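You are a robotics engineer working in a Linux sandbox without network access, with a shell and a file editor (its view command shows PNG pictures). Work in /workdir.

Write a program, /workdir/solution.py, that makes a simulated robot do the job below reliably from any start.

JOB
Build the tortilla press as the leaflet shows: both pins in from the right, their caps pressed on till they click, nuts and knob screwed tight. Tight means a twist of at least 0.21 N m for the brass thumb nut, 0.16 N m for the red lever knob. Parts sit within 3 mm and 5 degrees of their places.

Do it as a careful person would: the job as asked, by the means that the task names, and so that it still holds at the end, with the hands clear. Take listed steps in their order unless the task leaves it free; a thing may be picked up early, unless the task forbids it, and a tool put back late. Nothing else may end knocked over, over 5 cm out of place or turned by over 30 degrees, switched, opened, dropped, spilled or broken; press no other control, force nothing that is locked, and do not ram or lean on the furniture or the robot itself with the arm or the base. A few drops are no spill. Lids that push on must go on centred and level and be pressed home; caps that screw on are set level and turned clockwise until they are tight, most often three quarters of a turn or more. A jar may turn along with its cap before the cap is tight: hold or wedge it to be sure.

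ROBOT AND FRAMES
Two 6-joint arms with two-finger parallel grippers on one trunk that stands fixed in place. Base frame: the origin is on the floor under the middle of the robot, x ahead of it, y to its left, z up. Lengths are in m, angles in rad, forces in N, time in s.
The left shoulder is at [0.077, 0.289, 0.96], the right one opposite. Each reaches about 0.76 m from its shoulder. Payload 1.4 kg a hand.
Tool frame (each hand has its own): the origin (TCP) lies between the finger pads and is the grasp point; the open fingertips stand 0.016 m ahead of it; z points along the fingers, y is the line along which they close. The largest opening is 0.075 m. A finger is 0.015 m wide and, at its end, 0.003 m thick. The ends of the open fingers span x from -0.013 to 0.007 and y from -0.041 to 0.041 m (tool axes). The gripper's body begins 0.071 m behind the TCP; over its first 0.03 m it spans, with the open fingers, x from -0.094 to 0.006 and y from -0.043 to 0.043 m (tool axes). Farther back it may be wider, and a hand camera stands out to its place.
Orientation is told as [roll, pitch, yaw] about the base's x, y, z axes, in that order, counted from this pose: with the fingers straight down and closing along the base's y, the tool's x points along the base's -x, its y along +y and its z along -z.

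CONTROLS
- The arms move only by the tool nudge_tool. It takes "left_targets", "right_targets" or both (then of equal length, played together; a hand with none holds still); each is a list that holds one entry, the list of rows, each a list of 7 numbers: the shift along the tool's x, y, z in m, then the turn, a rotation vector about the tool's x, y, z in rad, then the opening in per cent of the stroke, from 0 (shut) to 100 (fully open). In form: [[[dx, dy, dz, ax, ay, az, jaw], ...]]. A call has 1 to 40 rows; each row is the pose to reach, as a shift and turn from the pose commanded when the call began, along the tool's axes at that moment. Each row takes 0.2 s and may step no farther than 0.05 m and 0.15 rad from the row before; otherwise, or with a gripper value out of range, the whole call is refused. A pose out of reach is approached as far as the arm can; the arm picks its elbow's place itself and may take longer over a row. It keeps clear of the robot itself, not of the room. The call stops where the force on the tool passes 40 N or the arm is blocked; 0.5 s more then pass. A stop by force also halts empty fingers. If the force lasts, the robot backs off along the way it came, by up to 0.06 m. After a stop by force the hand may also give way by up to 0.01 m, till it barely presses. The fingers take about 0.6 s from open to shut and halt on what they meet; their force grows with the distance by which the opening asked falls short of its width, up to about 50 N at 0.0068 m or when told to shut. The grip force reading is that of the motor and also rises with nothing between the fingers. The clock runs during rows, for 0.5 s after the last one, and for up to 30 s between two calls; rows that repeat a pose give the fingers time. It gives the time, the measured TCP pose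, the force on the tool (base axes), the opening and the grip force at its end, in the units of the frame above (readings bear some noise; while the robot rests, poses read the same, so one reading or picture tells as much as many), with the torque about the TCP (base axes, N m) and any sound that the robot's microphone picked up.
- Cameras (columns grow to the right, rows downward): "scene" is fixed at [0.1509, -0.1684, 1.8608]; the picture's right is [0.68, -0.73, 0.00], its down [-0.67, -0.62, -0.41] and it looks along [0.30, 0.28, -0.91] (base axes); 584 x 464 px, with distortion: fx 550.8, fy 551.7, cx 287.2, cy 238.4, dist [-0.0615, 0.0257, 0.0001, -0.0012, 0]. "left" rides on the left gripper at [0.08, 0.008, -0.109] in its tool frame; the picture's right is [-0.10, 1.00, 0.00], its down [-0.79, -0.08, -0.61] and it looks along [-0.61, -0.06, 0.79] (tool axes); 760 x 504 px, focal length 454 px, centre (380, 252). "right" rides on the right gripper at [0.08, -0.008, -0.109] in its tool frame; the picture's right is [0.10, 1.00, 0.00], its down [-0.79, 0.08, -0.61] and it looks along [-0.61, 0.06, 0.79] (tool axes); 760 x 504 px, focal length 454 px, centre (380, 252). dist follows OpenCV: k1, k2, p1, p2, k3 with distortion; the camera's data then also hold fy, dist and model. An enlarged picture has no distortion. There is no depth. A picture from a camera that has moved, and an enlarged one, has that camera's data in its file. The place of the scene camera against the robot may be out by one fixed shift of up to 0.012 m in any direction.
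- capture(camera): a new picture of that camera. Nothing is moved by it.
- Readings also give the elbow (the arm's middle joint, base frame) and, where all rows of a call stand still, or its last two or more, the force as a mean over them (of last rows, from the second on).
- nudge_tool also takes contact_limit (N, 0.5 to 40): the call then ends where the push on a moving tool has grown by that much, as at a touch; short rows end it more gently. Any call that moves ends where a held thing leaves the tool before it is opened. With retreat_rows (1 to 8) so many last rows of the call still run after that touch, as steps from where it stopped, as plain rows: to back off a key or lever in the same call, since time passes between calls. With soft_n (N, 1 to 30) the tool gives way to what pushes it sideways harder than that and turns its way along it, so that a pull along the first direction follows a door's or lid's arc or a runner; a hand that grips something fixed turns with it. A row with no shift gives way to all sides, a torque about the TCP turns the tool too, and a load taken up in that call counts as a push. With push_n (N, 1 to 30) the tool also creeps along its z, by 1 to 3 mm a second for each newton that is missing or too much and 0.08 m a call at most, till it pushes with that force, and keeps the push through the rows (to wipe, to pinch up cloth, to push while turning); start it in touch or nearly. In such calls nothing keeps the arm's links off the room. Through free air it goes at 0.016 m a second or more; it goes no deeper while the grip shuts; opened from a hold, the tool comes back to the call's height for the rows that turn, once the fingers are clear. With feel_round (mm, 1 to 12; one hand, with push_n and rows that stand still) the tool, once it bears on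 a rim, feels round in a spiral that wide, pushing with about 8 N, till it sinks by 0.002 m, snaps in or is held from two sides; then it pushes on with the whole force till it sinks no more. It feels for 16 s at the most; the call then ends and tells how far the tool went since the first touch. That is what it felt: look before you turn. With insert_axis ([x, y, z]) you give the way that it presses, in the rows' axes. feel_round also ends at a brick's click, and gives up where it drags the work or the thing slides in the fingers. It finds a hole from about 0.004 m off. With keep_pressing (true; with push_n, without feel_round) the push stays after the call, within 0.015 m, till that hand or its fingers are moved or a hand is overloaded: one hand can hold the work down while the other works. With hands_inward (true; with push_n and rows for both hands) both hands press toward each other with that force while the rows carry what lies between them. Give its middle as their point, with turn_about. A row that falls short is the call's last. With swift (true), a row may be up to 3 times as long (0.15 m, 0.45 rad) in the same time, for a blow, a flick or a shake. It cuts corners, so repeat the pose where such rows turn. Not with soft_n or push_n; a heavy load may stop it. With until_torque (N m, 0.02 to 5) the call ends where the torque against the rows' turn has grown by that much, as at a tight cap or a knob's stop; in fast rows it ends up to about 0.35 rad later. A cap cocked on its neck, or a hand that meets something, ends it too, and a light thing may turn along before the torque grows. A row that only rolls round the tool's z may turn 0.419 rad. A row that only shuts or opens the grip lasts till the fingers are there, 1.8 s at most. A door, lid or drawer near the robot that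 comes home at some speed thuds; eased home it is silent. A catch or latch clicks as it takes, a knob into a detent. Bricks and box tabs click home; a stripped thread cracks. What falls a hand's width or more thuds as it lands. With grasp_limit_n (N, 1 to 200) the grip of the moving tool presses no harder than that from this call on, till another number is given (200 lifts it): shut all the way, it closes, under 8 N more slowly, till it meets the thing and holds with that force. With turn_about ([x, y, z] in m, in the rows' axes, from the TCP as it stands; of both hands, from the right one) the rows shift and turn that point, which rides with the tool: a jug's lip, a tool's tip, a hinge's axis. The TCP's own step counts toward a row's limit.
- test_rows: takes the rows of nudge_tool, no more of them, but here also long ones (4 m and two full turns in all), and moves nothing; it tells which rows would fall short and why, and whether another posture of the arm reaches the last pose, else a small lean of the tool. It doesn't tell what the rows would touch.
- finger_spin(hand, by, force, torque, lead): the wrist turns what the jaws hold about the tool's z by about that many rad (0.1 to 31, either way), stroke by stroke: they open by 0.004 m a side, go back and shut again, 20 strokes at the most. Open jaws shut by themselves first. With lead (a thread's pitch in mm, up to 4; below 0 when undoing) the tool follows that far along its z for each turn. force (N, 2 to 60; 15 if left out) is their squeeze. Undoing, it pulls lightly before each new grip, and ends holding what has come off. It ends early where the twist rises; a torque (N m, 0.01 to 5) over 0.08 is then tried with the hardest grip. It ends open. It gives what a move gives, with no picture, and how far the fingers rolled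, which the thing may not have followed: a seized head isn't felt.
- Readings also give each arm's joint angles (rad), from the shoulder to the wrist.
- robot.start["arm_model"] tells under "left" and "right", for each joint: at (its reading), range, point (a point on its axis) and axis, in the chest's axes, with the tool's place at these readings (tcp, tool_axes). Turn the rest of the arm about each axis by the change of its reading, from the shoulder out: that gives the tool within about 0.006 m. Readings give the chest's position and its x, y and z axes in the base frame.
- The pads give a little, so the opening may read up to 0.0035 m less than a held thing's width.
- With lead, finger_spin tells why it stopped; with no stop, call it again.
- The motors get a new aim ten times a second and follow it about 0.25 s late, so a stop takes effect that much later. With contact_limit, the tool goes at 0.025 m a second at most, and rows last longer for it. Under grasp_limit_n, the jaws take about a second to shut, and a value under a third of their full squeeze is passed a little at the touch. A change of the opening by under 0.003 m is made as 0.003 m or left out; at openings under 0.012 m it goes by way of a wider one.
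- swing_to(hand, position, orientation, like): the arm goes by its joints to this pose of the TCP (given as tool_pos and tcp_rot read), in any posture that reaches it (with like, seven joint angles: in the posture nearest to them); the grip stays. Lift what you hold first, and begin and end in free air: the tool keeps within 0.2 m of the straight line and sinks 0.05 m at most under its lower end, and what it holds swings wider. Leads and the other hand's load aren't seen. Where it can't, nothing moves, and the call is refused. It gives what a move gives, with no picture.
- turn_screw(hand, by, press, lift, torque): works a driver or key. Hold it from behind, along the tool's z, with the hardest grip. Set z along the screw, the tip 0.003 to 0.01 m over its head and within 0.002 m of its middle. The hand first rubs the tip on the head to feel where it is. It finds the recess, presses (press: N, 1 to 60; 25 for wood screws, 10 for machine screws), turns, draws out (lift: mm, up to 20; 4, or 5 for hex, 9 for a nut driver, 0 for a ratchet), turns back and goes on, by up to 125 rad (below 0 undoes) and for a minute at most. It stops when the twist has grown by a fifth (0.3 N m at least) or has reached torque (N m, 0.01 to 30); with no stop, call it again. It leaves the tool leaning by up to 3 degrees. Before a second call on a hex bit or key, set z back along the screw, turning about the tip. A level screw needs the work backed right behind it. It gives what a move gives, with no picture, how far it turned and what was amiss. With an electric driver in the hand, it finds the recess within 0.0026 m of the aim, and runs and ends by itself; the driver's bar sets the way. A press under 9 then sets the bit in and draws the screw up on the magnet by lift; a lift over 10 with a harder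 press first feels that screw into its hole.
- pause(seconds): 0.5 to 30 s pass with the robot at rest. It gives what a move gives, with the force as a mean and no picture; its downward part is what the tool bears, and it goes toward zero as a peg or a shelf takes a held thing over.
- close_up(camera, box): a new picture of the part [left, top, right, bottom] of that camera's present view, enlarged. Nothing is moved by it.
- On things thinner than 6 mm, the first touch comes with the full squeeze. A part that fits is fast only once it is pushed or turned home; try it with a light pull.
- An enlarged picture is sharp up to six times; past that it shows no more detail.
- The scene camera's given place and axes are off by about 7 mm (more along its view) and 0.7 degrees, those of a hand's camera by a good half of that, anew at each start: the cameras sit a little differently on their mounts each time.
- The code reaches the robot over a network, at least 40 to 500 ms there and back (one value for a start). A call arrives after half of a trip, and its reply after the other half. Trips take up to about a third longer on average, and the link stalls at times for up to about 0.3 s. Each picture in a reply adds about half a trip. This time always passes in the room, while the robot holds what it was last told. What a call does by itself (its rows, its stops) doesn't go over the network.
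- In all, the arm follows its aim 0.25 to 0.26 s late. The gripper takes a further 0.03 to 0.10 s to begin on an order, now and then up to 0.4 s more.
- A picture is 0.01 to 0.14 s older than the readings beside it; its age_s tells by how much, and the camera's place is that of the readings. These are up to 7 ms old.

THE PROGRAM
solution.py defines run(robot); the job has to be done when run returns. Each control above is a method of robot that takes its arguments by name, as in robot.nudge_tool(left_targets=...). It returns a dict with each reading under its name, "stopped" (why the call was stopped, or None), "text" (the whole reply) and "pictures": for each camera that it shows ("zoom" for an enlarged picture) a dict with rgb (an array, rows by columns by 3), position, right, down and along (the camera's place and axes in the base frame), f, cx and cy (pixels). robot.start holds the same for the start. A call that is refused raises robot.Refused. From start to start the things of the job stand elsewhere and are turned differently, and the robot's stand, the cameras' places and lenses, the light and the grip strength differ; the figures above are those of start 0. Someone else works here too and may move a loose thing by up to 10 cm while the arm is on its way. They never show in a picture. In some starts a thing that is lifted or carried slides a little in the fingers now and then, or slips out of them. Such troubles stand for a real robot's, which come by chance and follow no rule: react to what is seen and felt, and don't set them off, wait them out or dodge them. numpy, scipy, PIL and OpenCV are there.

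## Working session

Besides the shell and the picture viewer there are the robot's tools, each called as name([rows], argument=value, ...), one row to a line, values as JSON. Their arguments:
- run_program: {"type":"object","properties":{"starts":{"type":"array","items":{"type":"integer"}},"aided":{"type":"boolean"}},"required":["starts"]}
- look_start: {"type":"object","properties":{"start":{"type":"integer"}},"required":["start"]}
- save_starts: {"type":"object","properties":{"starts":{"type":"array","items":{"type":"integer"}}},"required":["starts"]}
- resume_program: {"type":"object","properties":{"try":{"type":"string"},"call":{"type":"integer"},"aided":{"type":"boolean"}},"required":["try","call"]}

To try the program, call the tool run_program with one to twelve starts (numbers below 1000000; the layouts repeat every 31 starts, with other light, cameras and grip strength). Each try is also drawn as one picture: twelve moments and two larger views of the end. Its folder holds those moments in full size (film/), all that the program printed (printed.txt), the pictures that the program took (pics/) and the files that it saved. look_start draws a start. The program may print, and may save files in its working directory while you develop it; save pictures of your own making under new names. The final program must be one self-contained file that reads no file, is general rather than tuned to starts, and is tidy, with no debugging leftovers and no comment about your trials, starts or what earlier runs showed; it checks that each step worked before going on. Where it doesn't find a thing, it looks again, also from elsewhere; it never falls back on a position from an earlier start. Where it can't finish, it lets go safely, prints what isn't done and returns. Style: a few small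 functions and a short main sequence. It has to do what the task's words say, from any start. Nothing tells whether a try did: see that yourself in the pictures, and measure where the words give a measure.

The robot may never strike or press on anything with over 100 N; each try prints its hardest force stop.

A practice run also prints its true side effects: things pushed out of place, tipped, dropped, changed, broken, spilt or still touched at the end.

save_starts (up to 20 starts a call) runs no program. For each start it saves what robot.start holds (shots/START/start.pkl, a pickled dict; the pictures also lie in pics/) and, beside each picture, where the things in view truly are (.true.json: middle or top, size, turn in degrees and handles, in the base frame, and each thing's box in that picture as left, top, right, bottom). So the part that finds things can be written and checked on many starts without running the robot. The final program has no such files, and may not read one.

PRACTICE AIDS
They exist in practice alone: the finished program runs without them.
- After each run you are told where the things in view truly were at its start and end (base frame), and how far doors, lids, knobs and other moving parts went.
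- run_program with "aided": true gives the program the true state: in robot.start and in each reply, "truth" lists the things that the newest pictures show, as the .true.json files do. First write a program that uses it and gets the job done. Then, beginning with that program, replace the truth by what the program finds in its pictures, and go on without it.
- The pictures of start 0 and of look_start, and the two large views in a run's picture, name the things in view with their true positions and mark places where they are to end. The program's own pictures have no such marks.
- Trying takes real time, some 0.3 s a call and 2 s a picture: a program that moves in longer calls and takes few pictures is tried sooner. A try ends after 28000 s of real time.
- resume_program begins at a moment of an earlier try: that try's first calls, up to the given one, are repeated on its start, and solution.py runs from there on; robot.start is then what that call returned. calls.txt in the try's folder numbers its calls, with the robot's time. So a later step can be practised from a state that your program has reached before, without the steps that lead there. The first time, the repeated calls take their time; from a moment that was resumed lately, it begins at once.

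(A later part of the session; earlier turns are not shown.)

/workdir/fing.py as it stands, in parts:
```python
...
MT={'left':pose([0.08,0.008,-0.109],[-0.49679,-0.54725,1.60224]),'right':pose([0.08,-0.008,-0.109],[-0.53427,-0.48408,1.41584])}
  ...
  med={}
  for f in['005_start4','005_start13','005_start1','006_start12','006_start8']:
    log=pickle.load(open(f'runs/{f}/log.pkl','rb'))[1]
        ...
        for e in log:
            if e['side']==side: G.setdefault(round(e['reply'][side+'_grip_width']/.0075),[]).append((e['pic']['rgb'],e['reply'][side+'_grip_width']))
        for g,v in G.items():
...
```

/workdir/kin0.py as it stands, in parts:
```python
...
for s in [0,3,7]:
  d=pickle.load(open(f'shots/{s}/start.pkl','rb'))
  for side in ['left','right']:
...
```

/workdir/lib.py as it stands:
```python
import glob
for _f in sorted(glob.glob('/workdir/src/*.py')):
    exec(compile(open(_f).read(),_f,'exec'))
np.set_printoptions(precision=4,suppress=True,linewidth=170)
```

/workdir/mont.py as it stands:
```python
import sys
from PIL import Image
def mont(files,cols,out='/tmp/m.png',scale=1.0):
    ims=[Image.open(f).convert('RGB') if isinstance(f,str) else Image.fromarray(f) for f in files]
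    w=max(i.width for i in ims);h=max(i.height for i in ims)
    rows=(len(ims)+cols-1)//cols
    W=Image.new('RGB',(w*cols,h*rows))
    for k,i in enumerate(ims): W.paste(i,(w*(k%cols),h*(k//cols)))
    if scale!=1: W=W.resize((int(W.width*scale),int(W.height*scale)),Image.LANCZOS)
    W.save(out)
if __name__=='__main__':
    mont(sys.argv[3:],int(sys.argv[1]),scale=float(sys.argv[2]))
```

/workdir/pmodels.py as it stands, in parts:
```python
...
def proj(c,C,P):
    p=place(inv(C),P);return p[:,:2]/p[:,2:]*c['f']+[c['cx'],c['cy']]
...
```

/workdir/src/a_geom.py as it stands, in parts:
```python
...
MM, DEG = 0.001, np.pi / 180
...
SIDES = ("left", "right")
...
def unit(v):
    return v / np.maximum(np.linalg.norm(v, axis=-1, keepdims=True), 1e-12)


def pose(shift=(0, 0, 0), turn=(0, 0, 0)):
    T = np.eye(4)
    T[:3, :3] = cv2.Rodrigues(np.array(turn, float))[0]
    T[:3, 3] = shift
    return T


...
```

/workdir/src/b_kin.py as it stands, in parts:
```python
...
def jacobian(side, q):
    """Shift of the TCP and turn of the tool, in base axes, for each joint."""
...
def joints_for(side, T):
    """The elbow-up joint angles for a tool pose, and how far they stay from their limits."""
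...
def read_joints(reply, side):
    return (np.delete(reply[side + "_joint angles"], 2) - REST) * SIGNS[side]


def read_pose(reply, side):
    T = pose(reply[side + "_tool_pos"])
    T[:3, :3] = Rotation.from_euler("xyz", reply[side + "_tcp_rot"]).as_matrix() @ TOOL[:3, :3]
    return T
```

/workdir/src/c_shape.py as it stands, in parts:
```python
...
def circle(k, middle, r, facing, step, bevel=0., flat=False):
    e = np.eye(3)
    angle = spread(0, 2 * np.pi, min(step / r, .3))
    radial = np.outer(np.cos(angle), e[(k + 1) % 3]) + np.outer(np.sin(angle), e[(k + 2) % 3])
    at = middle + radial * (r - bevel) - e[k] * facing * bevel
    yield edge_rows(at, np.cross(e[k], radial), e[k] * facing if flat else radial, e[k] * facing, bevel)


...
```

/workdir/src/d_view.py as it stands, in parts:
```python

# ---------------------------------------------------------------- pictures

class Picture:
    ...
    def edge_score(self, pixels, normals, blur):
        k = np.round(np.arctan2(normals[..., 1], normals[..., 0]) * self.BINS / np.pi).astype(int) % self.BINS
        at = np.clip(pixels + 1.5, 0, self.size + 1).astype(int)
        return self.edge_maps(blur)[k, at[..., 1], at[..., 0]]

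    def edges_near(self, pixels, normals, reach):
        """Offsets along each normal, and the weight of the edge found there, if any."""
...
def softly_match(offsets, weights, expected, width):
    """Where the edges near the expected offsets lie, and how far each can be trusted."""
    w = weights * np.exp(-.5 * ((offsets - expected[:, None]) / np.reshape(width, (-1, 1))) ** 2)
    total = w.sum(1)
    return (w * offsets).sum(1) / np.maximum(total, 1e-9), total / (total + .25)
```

View /tmp/m.png

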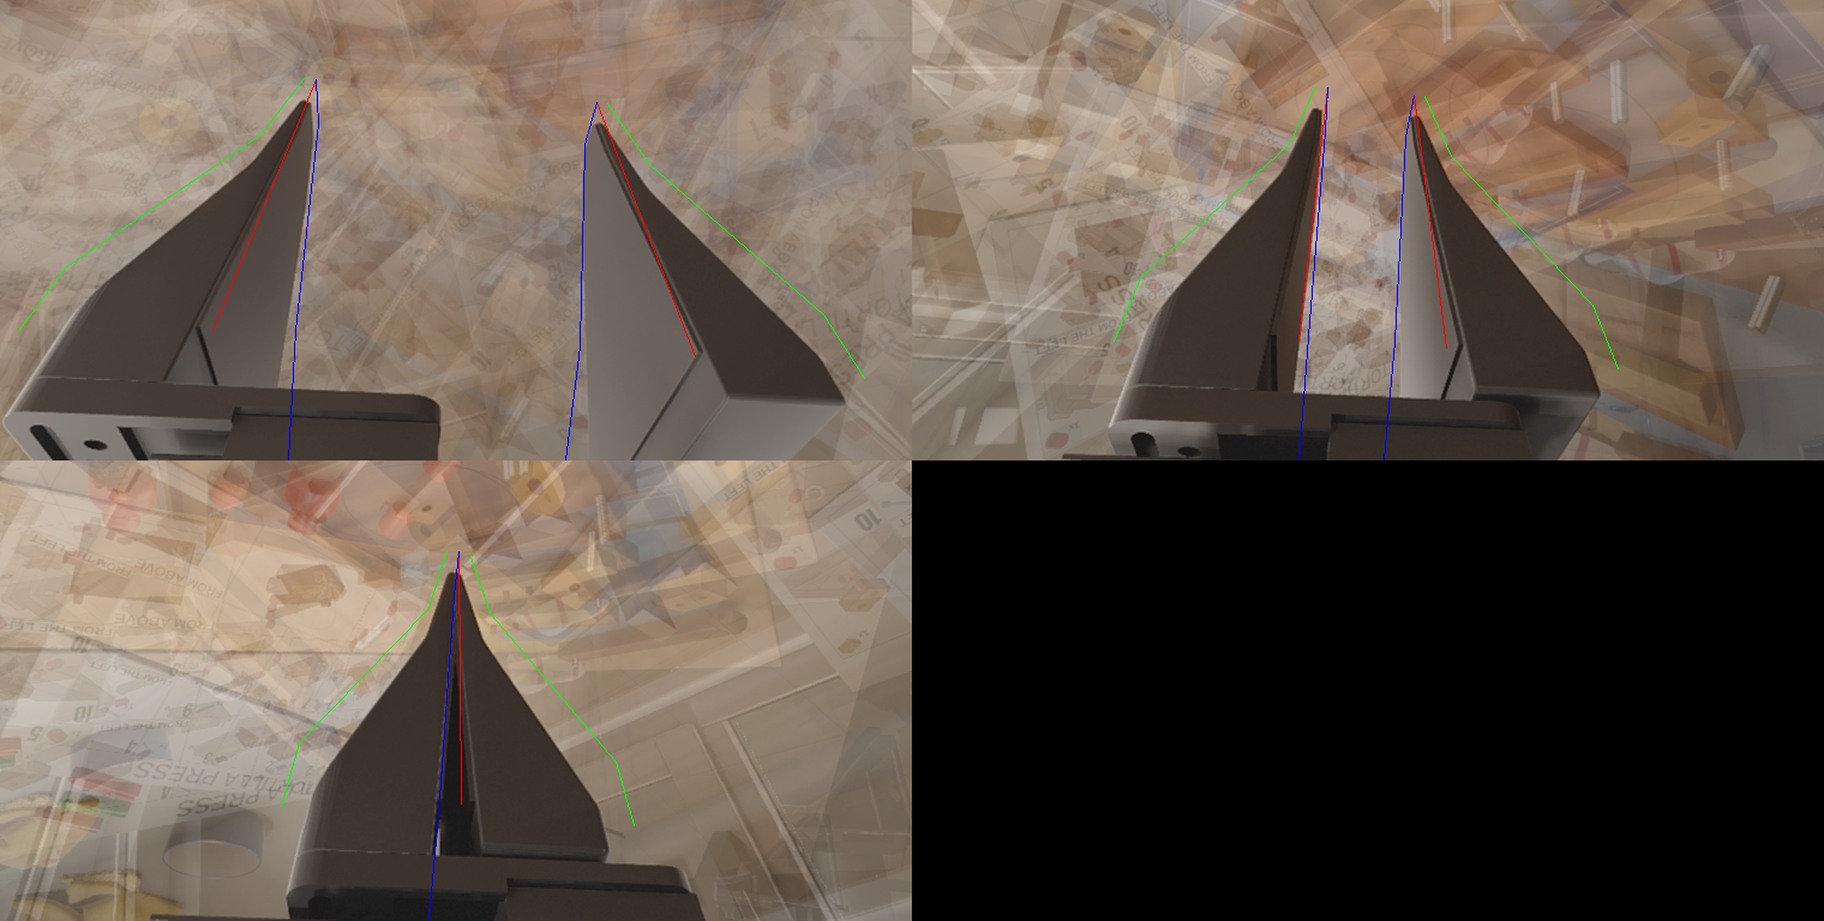

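```bash
cd /workdir; cat > fing2.py <<'E'
from fing import *
from scipy.optimize import least_squares
med=pickle.load(open('med.pkl','rb'))
c=dict(f=453.5,cx=380,cy=252)
# clicks (montage px) for start13 right: tip, kink, shoulder, inner-upper, inner-lower
cl={(10,-1):[(303,101),(253,162),(102,288),(313,130),(280,385)],(10,1):[(599,123),(651,192),(815,352),(587,160),(590,440)],
    (3,-1):[(1316-912,109),(1285-912,173),(1156-912,312),(1322-912,140),(1294-912,390)],(3,1):[(1416-912,117),(1451-912,184),(1587-912,352),(1408-912,150),(1397-912,398)]}
C0=MT['right']@pose([.0007,-.0045,.0003])
V=[]
for k in range(5):
    def f(x):
        R=[]
        for (g,s),pts in cl.items():
            w=med['005_start13','right',g][1];u=np.array(pts[k])/1.2+[0,120]
            r=proj(c,C0,((x+[0,w*500,0])*[1,s,1]*MM)[None])[0]-u
            R+=[r[0],r[1]*(1 if k<3 else .1)]
        return R
    V.append(least_squares(f,[0,3,0]).x)
V=np.array(V);print(V.round(1))
# vertices: 0 tip outer,1 kink,2 shoulder,3 tip inner,4 inner upper,5 inner lower
V=np.array([V[0]+[0,1,0],V[1],V[2],V[0]-[0,1,0],[-7,0,14],[-55,0,-33]],float)
segs=[(0,1,10),(1,2,14),(3,0,2),(4,5,14)]
data=[(k[:2],k[1],Picture(dict(rgb=v[0],f=453.5,cx=380,cy=252,position=[0,0,0],down=Y,along=Z)),v[1]) for k,v in med.items()]
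for s in range(16):
    d=pickle.load(open(f'shots/{s}/start.pkl','rb'))
    for side in SIDES: data.append(((s,side),side,Picture(d['pictures'][side]),d[side+'_grip_width']))
cams=sorted({d[0] for d in data},key=str);mo={k:np.zeros(6) for k in cams}
def pts(V,w):
    P=[];T=[]
    for s in(-1,1):
        for a,b,n in segs:
            if a==4 and w<.03: continue
            t=(np.arange(n)+1)/(n+1)
            A,B=[(V[i]+[0,w*500,0])*[1,s,1]*MM for i in(a,b)]
            P.append(A+np.outer(t,B-A));T.append(np.tile(unit(B-A),(n,1)))
    return np.concatenate(P),np.concatenate(T)
def uv(V,m,side,w):
    C=MT[side]@pose(m[:3],m[3:]);P,T=pts(V,w);u=proj(c,C,P);t=unit(proj(c,C,P+T*1e-4)-u)
    return u,t[:,::-1]*[1,-1]
rng=np.random.default_rng(0)
for k in cams:
    ds=[d for d in data if d[0]==k and d[3]>.07];_,side,pic,w=ds[0]
    pop=rng.normal(size=(1500,3))*.003
    for blur in(6,4,2):
        sc=[pic.edge_score(*uv(V,np.r_[m,0,0,0],side,w),blur).mean() for m in pop]
        el=pop[np.argsort(sc)[-10:]];pop=el[rng.integers(0,10,200)]+rng.normal(size=(200,3))*blur*1e-4
    mo[k][:3]=el[-1]
for width in(3,2.5,2,1.5,1,1,1,.8,.8):
    N=18+6*len(cams);H=np.zeros((N,N));g=np.zeros(N);H[:18,:18]+=np.eye(18)/9;Q=[]
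    for i,k in enumerate(cams):
        o=18+6*i;W=np.array([.0023]*3+[.004]*3)**-2.;H[o:o+6,o:o+6]+=np.diag(W);g[o:o+6]-=W*mo[k]
    for k,side,pic,w in data:
        u,n=uv(V,mo[k],side,w);r,wt=softly_match(*pic.edges_near(u,n,8),np.zeros(len(u)),width);J=np.zeros((len(u),N));o=18+6*cams.index(k)
        for j in range(18): J[:,j]=((uv(V+np.eye(18)[j].reshape(6,3)*.01,mo[k],side,w)[0]-u)*n).sum(1)/.01
        for j in range(6): J[:,o+j]=((uv(V,mo[k]+np.eye(6)[j]*1e-5,side,w)[0]-u)*n).sum(1)/1e-5
        H+=(J.T*wt)@J;g+=(J.T*wt)@r;Q.append((wt.mean(),np.sqrt((wt*r*r).sum()/wt.sum())))
    d=np.linalg.solve(H,g)*1.3;V+=d[:18].reshape(6,3)
    for i,k in enumerate(cams): mo[k]+=d[18+6*i:][:6]
print(np.mean(Q,0),np.min(Q,0));print(V.round(2).tolist())
m=np.array(list(mo.values()))*1000;print(m.mean(0),m.std(0),abs(m).max(0))
for k in cams:
    if isinstance(k[0],str): print(k,(mo[k]*1000).round(1))
ims=[]
for g in(10,3):
    im,w=med['005_start13','left',g];im=cv2.resize((255*(im/255.)**.6).astype(np.uint8),None,fx=1.25,fy=1.25)
    for u in uv(V,mo['005_start13','left'],'left',w)[0]: cv2.circle(im,np.int32((u+.5)*1.25*16-8),20,(0,255,0),-1,cv2.LINE_AA,4)
    ims.append(im[200:560])
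mont(ims,2)
E
python3 fing2.py
```

```text
[[  3.8   2.2  17.2]
 [  6.2   7.  -13. ]
 [  5.9  23.5 -51.1]
 [ -4.5   0.3  14.6]
 [-47.6   1.4 -35.6]]
[0.6953 0.5401] [0.3325 0.2184]
[[6.36, 1.89, 13.0], [6.52, 6.46, -13.46], [6.88, 22.13, -51.69], [7.83, -5.94, 8.15], [-6.12, -0.85, 13.07], [-51.03, 1.78, -36.92]]
[ 0.021   0.0393  0.0443  0.0648 -0.0443  0.4514] [2.704  2.2823 3.8385 3.0702 2.8301 3.2885] [ 6.4977  4.4862  8.6546  7.7696 10.7264  9.7301]
('005_start1', 'left') [ 3.7 -1.1  3.4 -3.1 -0.6 -2.9]
('005_start1', 'right') [ 0.3 -1.5  5.3  2.4 -5.7  1.1]
('005_start13', 'left') [-1.1  1.2 -6.1 -1.  -1.5  3.8]
('005_start13', 'right') [ 1.1 -3.8  1.1  1.4  0.5  5.8]
('005_start4', 'left') [-0.3  1.8 -2.9 -1.5 -2.   0.9]
('005_start4', 'right') [-4.3  4.  -6.4 -3.3 -2.9 -1.3]
('006_start12', 'left') [ 2.1  3.7 -1.6 -1.1 10.7  0.3]
('006_start12', 'right') [ 1.  -4.2  0.9 -3.9 -4.3  4.2]
('006_start8', 'left') [-6.5 -0.2  3.5 -4.5 -2.6  0.3]
('006_start8', 'right') [ 5.3 -1.9  0.6  7.8 -3.1  5.6]
```

View /tmp/m.png

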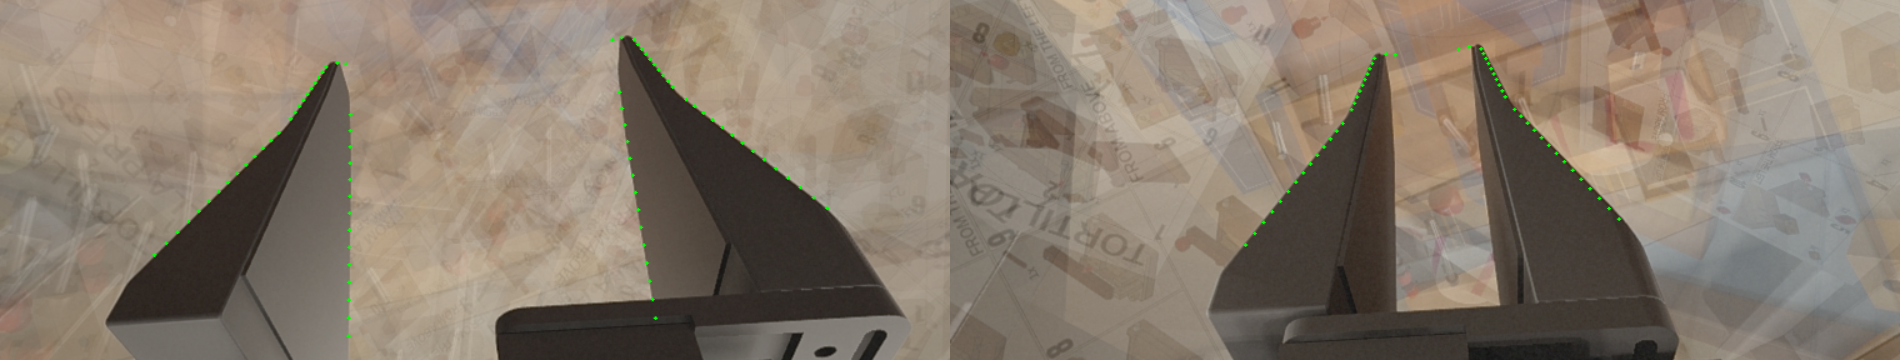

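```bash
cd /workdir
cat > off6.py <<'E'
from lib import *
import pickle
for f in['005_start4','005_start13','005_start1','006_start12','006_start8']:
    log=pickle.load(open(f'runs/{f}/log.pkl','rb'))[1]
    for side in SIDES:
        E=[];Tq=[];S=[]
        for e in log:
            if e['side']!=side: continue
            r=e['reply'];qc=joints_for(side,e['cmd'])[0];q=(read_joints(r,side)+joints_for(side,read_pose(r,side))[0])/2
            E.append(qc-q);S.append(np.sign(qc-e['q0']))
            Tq.append(jacobian(side,q).T@np.r_[r[side+'_contact_force'],r[side+'_wrist_torque']])
        E,Tq,S=map(np.array,(E,Tq,S))
        lag=(E*S).mean(0);print(f,side[0],'lag',(lag*1e3).round(1),'res',((E-S*lag).std(0)*1e3).round(1),'fr',(-Tq*S).mean(0).round(2),'kp',(-(Tq*S).mean(0)/lag).round(0))
E
python3 off6.py
```

```text
005_start4 l lag [1.  4.  4.8 6.3 5.  6. ] res [4.2 4.5 6.5 6.1 3.5 4.7] fr [ 0.01 -0.06  0.26 -0.17  0.02  0.01] kp [ 10. -15.  54. -27.   4.   1.]
005_start4 r lag [0.9 2.  0.  4.8 4.5 6. ] res [2.4 4.1 5.8 5.1 2.3 3.2] fr [ 0.05 -0.04  0.23 -0.13  0.01  0.02] kp [  58.  -18. 6783.  -26.    2.    3.]
005_start13 l lag [-0.2  2.6  2.7  5.6  4.5  5. ] res [1.7 3.  4.  3.9 2.7 2.4] fr [ 0.04 -0.13  0.44 -0.25  0.02  0.01] kp [-167.  -51.  162.  -44.    4.    2.]
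005_start13 r lag [0.5 2.3 0.9 5.  5.6 5. ] res [1.7 2.6 4.5 4.1 2.4 2. ] fr [ 0.01 -0.1   0.35 -0.16  0.02  0.01] kp [ 18. -44. 378. -31.   4.   3.]
005_start1 l lag [0.3 1.3 0.8 3.2 4.7 4.6] res [1.6 4.1 4.6 4.  2.2 2.5] fr [-0.02 -0.03  0.23 -0.17  0.01 -0.01] kp [-49. -26. 291. -53.   2.  -2.]
005_start1 r lag [1.2 2.4 1.8 4.3 7.1 5.3] res [2.8 2.5 4.9 5.1 2.9 2.9] fr [ 0.01 -0.19  0.41 -0.23  0.    0.01] kp [  6. -77. 225. -53.   0.   3.]
006_start12 l lag [ 0.3  0.2 -0.1  3.5  3.5  4.9] res [1.6 5.6 4.2 5.8 2.5 2.3] fr [ 0.05 -0.05  0.22 -0.08 -0.03  0.02] kp [  213.  -279. -2062.   -24.   -10.     4.]
006_start12 r lag [2.8 0.9 0.6 2.1 5.8 6. ] res [2.8 4.6 5.9 4.4 2.8 4.2] fr [-0.04 -0.1   0.39 -0.04  0.   -0.  ] kp [ -16. -111.  639.  -17.    0.   -1.]
006_start8 l lag [ 0.8  2.3 -1.1  4.6  6.3  2.9] res [3.8 4.9 8.7 5.8 2.9 4.6] fr [ 0.07 -0.05  0.22 -0.04  0.01 -0.01] kp [  85.  -20. -201.   -8.    2.   -3.]
006_start8 r lag [0.9 2.2 1.3 2.8 5.  4.5] res [1.8 4.7 8.1 5.8 2.1 2.7] fr [ 0.08 -0.    0.24 -0.2   0.02 -0.  ] kp [ 87.  -2. 191. -69.   4.  -0.]
```

```bash
cd /workdir; ls; for f in src/*.py; do echo "=== $f"; cat $f; done
```

```text
exp_collect.py
fing.py
fing2.py
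kin0.py
lib.py
med.pkl
mont.py
off1.py
off2.pkl
off2.py
off3.pkl
off3.py
off4.py
off5.pkl
off5.py
off6.py
params.json
pics
pmodels.py
runs
shots
solution.py
src
start0
tl.py
v5.py
=== src/a_geom.py
import cv2
import numpy as np
from scipy.spatial.transform import Rotation

X, Y, Z = np.eye(3)
MM, DEG = 0.001, np.pi / 180
TABLE = 0.74
SIDES = ("left", "right")


# ---------------------------------------------------------------- poses

def unit(v):
    return v / np.maximum(np.linalg.norm(v, axis=-1, keepdims=True), 1e-12)


def pose(shift=(0, 0, 0), turn=(0, 0, 0)):
    T = np.eye(4)
    T[:3, :3] = cv2.Rodrigues(np.array(turn, float))[0]
    T[:3, 3] = shift
    return T


def frame(origin, y, z):
    """The pose at origin with this z axis and, as nearly as may be, this y axis."""
    T = pose(origin)
    z = unit(np.array(z, float))
    x = unit(np.cross(y, z))
    T[:3, :3] = np.c_[x, np.cross(z, x), z]
    return T


def inv(T):
    return np.linalg.inv(T)


def place(T, points):
    return np.asarray(points) @ T[:3, :3].T + T[:3, 3]


def turn_of(T):
    return Rotation.from_matrix(T[:3, :3]).as_rotvec()


def twist(T):
    return np.r_[T[:3, 3], turn_of(T)]


def shifted(T, by):
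    return pose(by) @ T


def turned(T, turn, about):
    return pose(about) @ pose(turn=turn) @ pose(-np.asarray(about)) @ T


def between(A, B, s):
    d = twist(inv(A) @ B) * s
    return A @ pose(d[:3], d[3:])


def heading(T):
    return np.arctan2(T[1, 0], T[0, 0])


def wrap(angle):
    return (angle + np.pi) % (2 * np.pi) - np.pi

=== src/b_kin.py

# ---------------------------------------------------------------- arm kinematics
# Joint angles count from the posture with the upper arm upright and the tool straight down.

POINTS = np.array([[0, 0, 0], [.02, 0, 0], [.02, 0, .264], [.265, 0, .324], [.265, 0, .25], [.265, 0, .2147]])
AXES = np.array([Z, Y, Y, Y, X, Z])
TOOL = frame([.221, 0, .0837], Y, -Z)
WRIST = place(inv(TOOL), POINTS[4])
REST = np.array([0, 0, 1, 1, 1, 0]) * np.pi / 2
SIGNS = {"left": np.array([-1, 1, 1, 1, 1, 1]), "right": np.array([1, 1, 1, 1, -1, -1])}
LIMITS = np.array([[-2.583, 3.019], [-1.536, 2.059], [.035, 3.054], [-1.536, 1.536], [.035, 3.107], [-2.059, 2.059]])
SHOULDER = {"left": np.array([.06, .3, .96]), "right": np.array([.06, -.3, .96])}


def links(side, q):
    """The motion of each of the six links away from the rest posture."""
    T, out = pose(SHOULDER[side]), []
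    for point, axis, angle in zip(POINTS, AXES, q):
        step = pose(turn=axis * angle)
        step[:3, 3] = point - step[:3, :3] @ point
        T = T @ step
        out.append(T)
    return out


def tool_pose(side, q):
    return links(side, q)[5] @ TOOL


def jacobian(side, q):
    """Shift of the TCP and turn of the tool, in base axes, for each joint."""
    chain = links(side, q)
    tcp = (chain[5] @ TOOL)[:3, 3]
    axes = np.array([T[:3, :3] @ a for T, a in zip(chain, AXES)])
    points = np.array([place(T, p) for T, p in zip(chain, POINTS)])
    return np.r_[np.cross(axes, tcp - points).T, axes.T]


def joints_for(side, T):
    """The elbow-up joint angles for a tool pose, and how far they stay from their limits."""
    w = place(T, WRIST) - SHOULDER[side]
    q1 = np.arctan2(w[1], w[0])
    R = pose(turn=-q1 * Z)[:3, :3] @ T[:3, :3] @ TOOL[:3, :3].T
    pitch, q5, q6 = np.arctan2(R[0, 2], R[2, 2]), -np.arcsin(R[1, 2]), np.arctan2(R[1, 0], R[1, 1])
    r, h = np.hypot(w[0], w[1]) - .02 + .074 * np.sin(pitch), w[2] + .074 * np.cos(pitch)
    upper, fore, span = .264, np.hypot(.245, .06), np.hypot(r, h)
    cos_elbow = (span ** 2 - upper ** 2 - fore ** 2) / (2 * upper * fore)
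    bend = np.arccos(np.clip(cos_elbow, -1, 1))
    q2 = np.arctan2(r, h) - np.arctan2(fore * np.sin(bend), upper + fore * np.cos(bend))
    q3 = bend - np.arctan2(.245, .06)
    q = np.array([q1, q2, q3, wrap(pitch - q2 - q3), q5, q6])
    read = q * SIGNS[side] + REST
    room = min((read - LIMITS[:, 0]).min(), (LIMITS[:, 1] - read).min())
    return q, min(room, bend - .25) if cos_elbow < 1 else -cos_elbow


def read_joints(reply, side):
    return (np.delete(reply[side + "_joint angles"], 2) - REST) * SIGNS[side]


def read_pose(reply, side):
    T = pose(reply[side + "_tool_pos"])
    T[:3, :3] = Rotation.from_euler("xyz", reply[side + "_tcp_rot"]).as_matrix() @ TOOL[:3, :3]
    return T

=== src/c_shape.py

# ---------------------------------------------------------------- shapes, their outlines and what hides them

class Shape:
    """Boxes (low, high, bevel), rods (axis, end, length, radius, bevel) and drawn rings or hole rims
    (axis, middle, radius, facing), all in mm."""

    def __init__(self, boxes=(), rods=(), rings=(), step=4.0):
        self.boxes = [(np.array(lo) * MM, np.array(hi) * MM) for lo, hi, _ in boxes]
        self.rods = [(k, np.array(end) * MM, length * MM, r * MM) for k, end, length, r, _ in rods]
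        self.slack = [(.3 * np.max(part[-1]) + .3) * MM for part in (*boxes, *rods)]
        rows = [row for box in boxes for row in box_edges(*box, step)]
        rows += [row for rod in rods for row in rod_edges(*rod, step)]
        rows += [row for k, mid, r, facing in rings for row in circle(k, mid, r, facing, step, flat=True)]
        self.at, self.along, self.n1, self.n2, self.bevel, self.kind = (np.concatenate(c) for c in zip(*rows))
        self.at, self.bevel = self.at * MM, self.bevel * MM
        self.skin = self.at + self.bevel[:, None] * np.where(self.kind[:, None] == 0, unit(self.n1 + self.n2), self.n1)

    def outline(self, eye):
        """Points and directions of the edges that face the eye."""
        view = unit(eye - self.at)
        faces = ((self.n1 * view).sum(1) > .04).astype(int) + ((self.n2 * view).sum(1) > .04)
        across = unit(np.cross(self.along, view))
        out = unit(self.n1 + self.n2)
        rim = across * np.sign((across * out).sum(1))[:, None]
        way = np.where((faces == 2)[:, None], out, rim)
        way = np.where((self.kind == 0)[:, None], way, across * self.kind[:, None])
        keep = np.flatnonzero((faces > 0) | (self.kind != 0))
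        return (self.at + way * self.bevel[:, None])[keep], self.along[keep], keep

    def hides(self, points, eye):
        """Which of the points lie behind this shape."""
        ray = eye - points
        ray = np.where(abs(ray) < 1e-9, 1e-9, ray)
        hidden = np.zeros(len(points), bool)
        for (lo, hi), slack in zip(self.boxes, self.slack):
            a, b = (lo + slack - points) / ray, (hi - slack - points) / ray
            hidden |= np.maximum(np.minimum(a, b).max(1), 0) < np.minimum(np.maximum(a, b).min(1), 1)
        for (k, end, length, r), slack in zip(self.rods, self.slack[len(self.boxes):]):
            p, d = np.delete(points - end, k, 1), np.delete(ray, k, 1)
            dd = (d * d).sum(1)
            mid = -(p * d).sum(1) / dd
            half = np.sqrt(np.maximum((r - slack) ** 2 - ((p + d * mid[:, None]) ** 2).sum(1), 0) / dd)
            a, b = (end[k] + slack - points[:, k]) / ray[:, k], (end[k] + length - slack - points[:, k]) / ray[:, k]
            first = np.maximum(np.maximum(mid - half, np.minimum(a, b)), 0)
            hidden |= first < np.minimum(np.minimum(mid + half, np.maximum(a, b)), 1)
        return hidden

    def distance(self, points):
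        """Signed distance of each point from the shape."""
        gaps = [np.maximum(lo - points, points - hi) for lo, hi in self.boxes]
        for k, end, length, r in self.rods:
            p = points - end
            gaps.append(np.c_[np.linalg.norm(np.delete(p, k, 1), axis=1) - r, abs(p[:, k] - length / 2) - length / 2])
        return np.min([np.linalg.norm(np.maximum(g, 0), axis=1) + np.minimum(g.max(1), 0) for g in gaps], axis=0)


def edge_rows(at, along, n1, n2, bevel, kind=0):
    return [at] + [np.broadcast_to(v, at.shape) for v in (along, n1, n2)] + [np.full(len(at), v) for v in (bevel, kind)]


def spread(lo, hi, step):
    n = max(3, int(round((hi - lo) / step)))
    return lo + (np.arange(n) + .5) * (hi - lo) / n


def box_edges(lo, hi, bevel, step):
    ends = np.array([lo, hi], float) + [[bevel], [-bevel]]
    for k in range(3):
        i, j = (k + 1) % 3, (k + 2) % 3
        for a, b in np.ndindex(2, 2):
            e = np.eye(3)
            at = np.outer(spread(*ends[:, k], step), e[k]) + ends[a, i] * e[i] + ends[b, j] * e[j]
            yield edge_rows(at, e[k], e[i] * (2 * a - 1), e[j] * (2 * b - 1), bevel)


def circle(k, middle, r, facing, step, bevel=0., flat=False):
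    e = np.eye(3)
    angle = spread(0, 2 * np.pi, min(step / r, .3))
    radial = np.outer(np.cos(angle), e[(k + 1) % 3]) + np.outer(np.sin(angle), e[(k + 2) % 3])
    at = middle + radial * (r - bevel) - e[k] * facing * bevel
    yield edge_rows(at, np.cross(e[k], radial), e[k] * facing if flat else radial, e[k] * facing, bevel)


def rod_edges(k, end, length, r, bevel, step):
    e = np.eye(3)
    first, last = np.broadcast_to(bevel, 2)
    yield from circle(k, np.array(end), r, -1, step, first)
    yield from circle(k, end + e[k] * length, r, 1, step, last)
    at = end + np.outer(spread(first, length - last, step / 2), e[k])
    for side in (-1, 1):
        yield edge_rows(at, e[k], e[(k + 1) % 3] * side, e[(k + 2) % 3] * side, r, side)

=== src/d_view.py

# ---------------------------------------------------------------- pictures

class Picture:
    BINS = 8

    def __init__(self, data):
        self.rgb, self.f, self.centre = data["rgb"], data["f"], np.array([data["cx"], data["cy"]])
        self.size = np.array(self.rgb.shape[1::-1])
        self.told = frame(data["position"], data["down"], data["along"])
        self.soft = cv2.GaussianBlur(self.rgb.astype(np.float32) + 30, (0, 0), .8)
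        self.maps = {}

    def project(self, points):
        return points[..., :2] / np.maximum(points[..., 2:], .01) * self.f + self.centre

    def rays(self, pixels):
        return np.c_[(pixels - self.centre) / self.f, np.ones(len(pixels))]

    def inside(self, pixels, margin=3):
        return ((pixels > margin) & (pixels < self.size - 1 - margin)).all(-1)

    def edge_maps(self, blur):
        """For each direction, how near an edge of that direction is, less what is usual thereabouts."""
        if not self.maps:
            gx, gy = (cv2.Sobel(np.log(self.soft), cv2.CV_32F, dx, 1 - dx, scale=1 / 8) for dx in (1, 0))
            xx, yy, xy = (cv2.GaussianBlur((a * b).sum(2), (0, 0), 1) for a, b in ((gx, gx), (gy, gy), (gx, gy)))
            power, angle = np.hypot(xx - yy, 2 * xy), np.arctan2(2 * xy, xx - yy)
            power = power / (power + .035 ** 2)
            self.maps[0] = [power * np.maximum(np.cos(angle - k * 2 * np.pi / self.BINS), 0) ** 3 for k in range(self.BINS)]
        if blur not in self.maps:
            disc = cv2.getStructuringElement(cv2.MORPH_ELLIPSE, (2 * (blur // 2) + 1,) * 2)
            near = [cv2.GaussianBlur(cv2.dilate(m.astype(np.float32), disc), (0, 0), blur / 2) for m in self.maps[0]]
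            self.maps[blur] = np.array([np.pad(m - .5 * cv2.blur(m, (41, 41)), 1) for m in near])
        return self.maps[blur]

    def edge_score(self, pixels, normals, blur):
        k = np.round(np.arctan2(normals[..., 1], normals[..., 0]) * self.BINS / np.pi).astype(int) % self.BINS
        at = np.clip(pixels + 1.5, 0, self.size + 1).astype(int)
        return self.edge_maps(blur)[k, at[..., 1], at[..., 0]]

    def edges_near(self, pixels, normals, reach):
        """Offsets along each normal, and the weight of the edge found there, if any."""
        steps = np.arange(-reach - 1.5, reach + 2, .5)
        tangents = normals[:, ::-1] * [1, -1]
        profile = 0
        for k in (-1.5, 0, 1.5):
            at = ((pixels + k * tangents)[:, None] + normals[:, None] * steps[:, None]).astype(np.float32)
            profile = profile + cv2.remap(self.soft, at, None, cv2.INTER_CUBIC, borderMode=cv2.BORDER_REPLICATE) / 3
        slope = np.linalg.norm(profile[:, 2:] - profile[:, :-2], axis=2)
        a, b, c = slope[:, :-2], slope[:, 1:-1], slope[:, 2:]
        peak = (b > a) & (b >= c)
        offsets = steps[2:-2] + np.where(peak, .25 * (c - a) / np.maximum(2 * b - a - c, 1e-9), 0)
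        contrast = b / profile[:, 2:-2].mean(2)
        return offsets, peak * contrast ** 2 / (contrast ** 2 + .04 ** 2)


def softly_match(offsets, weights, expected, width):
    """Where the edges near the expected offsets lie, and how far each can be trusted."""
    w = weights * np.exp(-.5 * ((offsets - expected[:, None]) / np.reshape(width, (-1, 1))) ** 2)
    total = w.sum(1)
    return (w * offsets).sum(1) / np.maximum(total, 1e-9), total / (total + .25)
```

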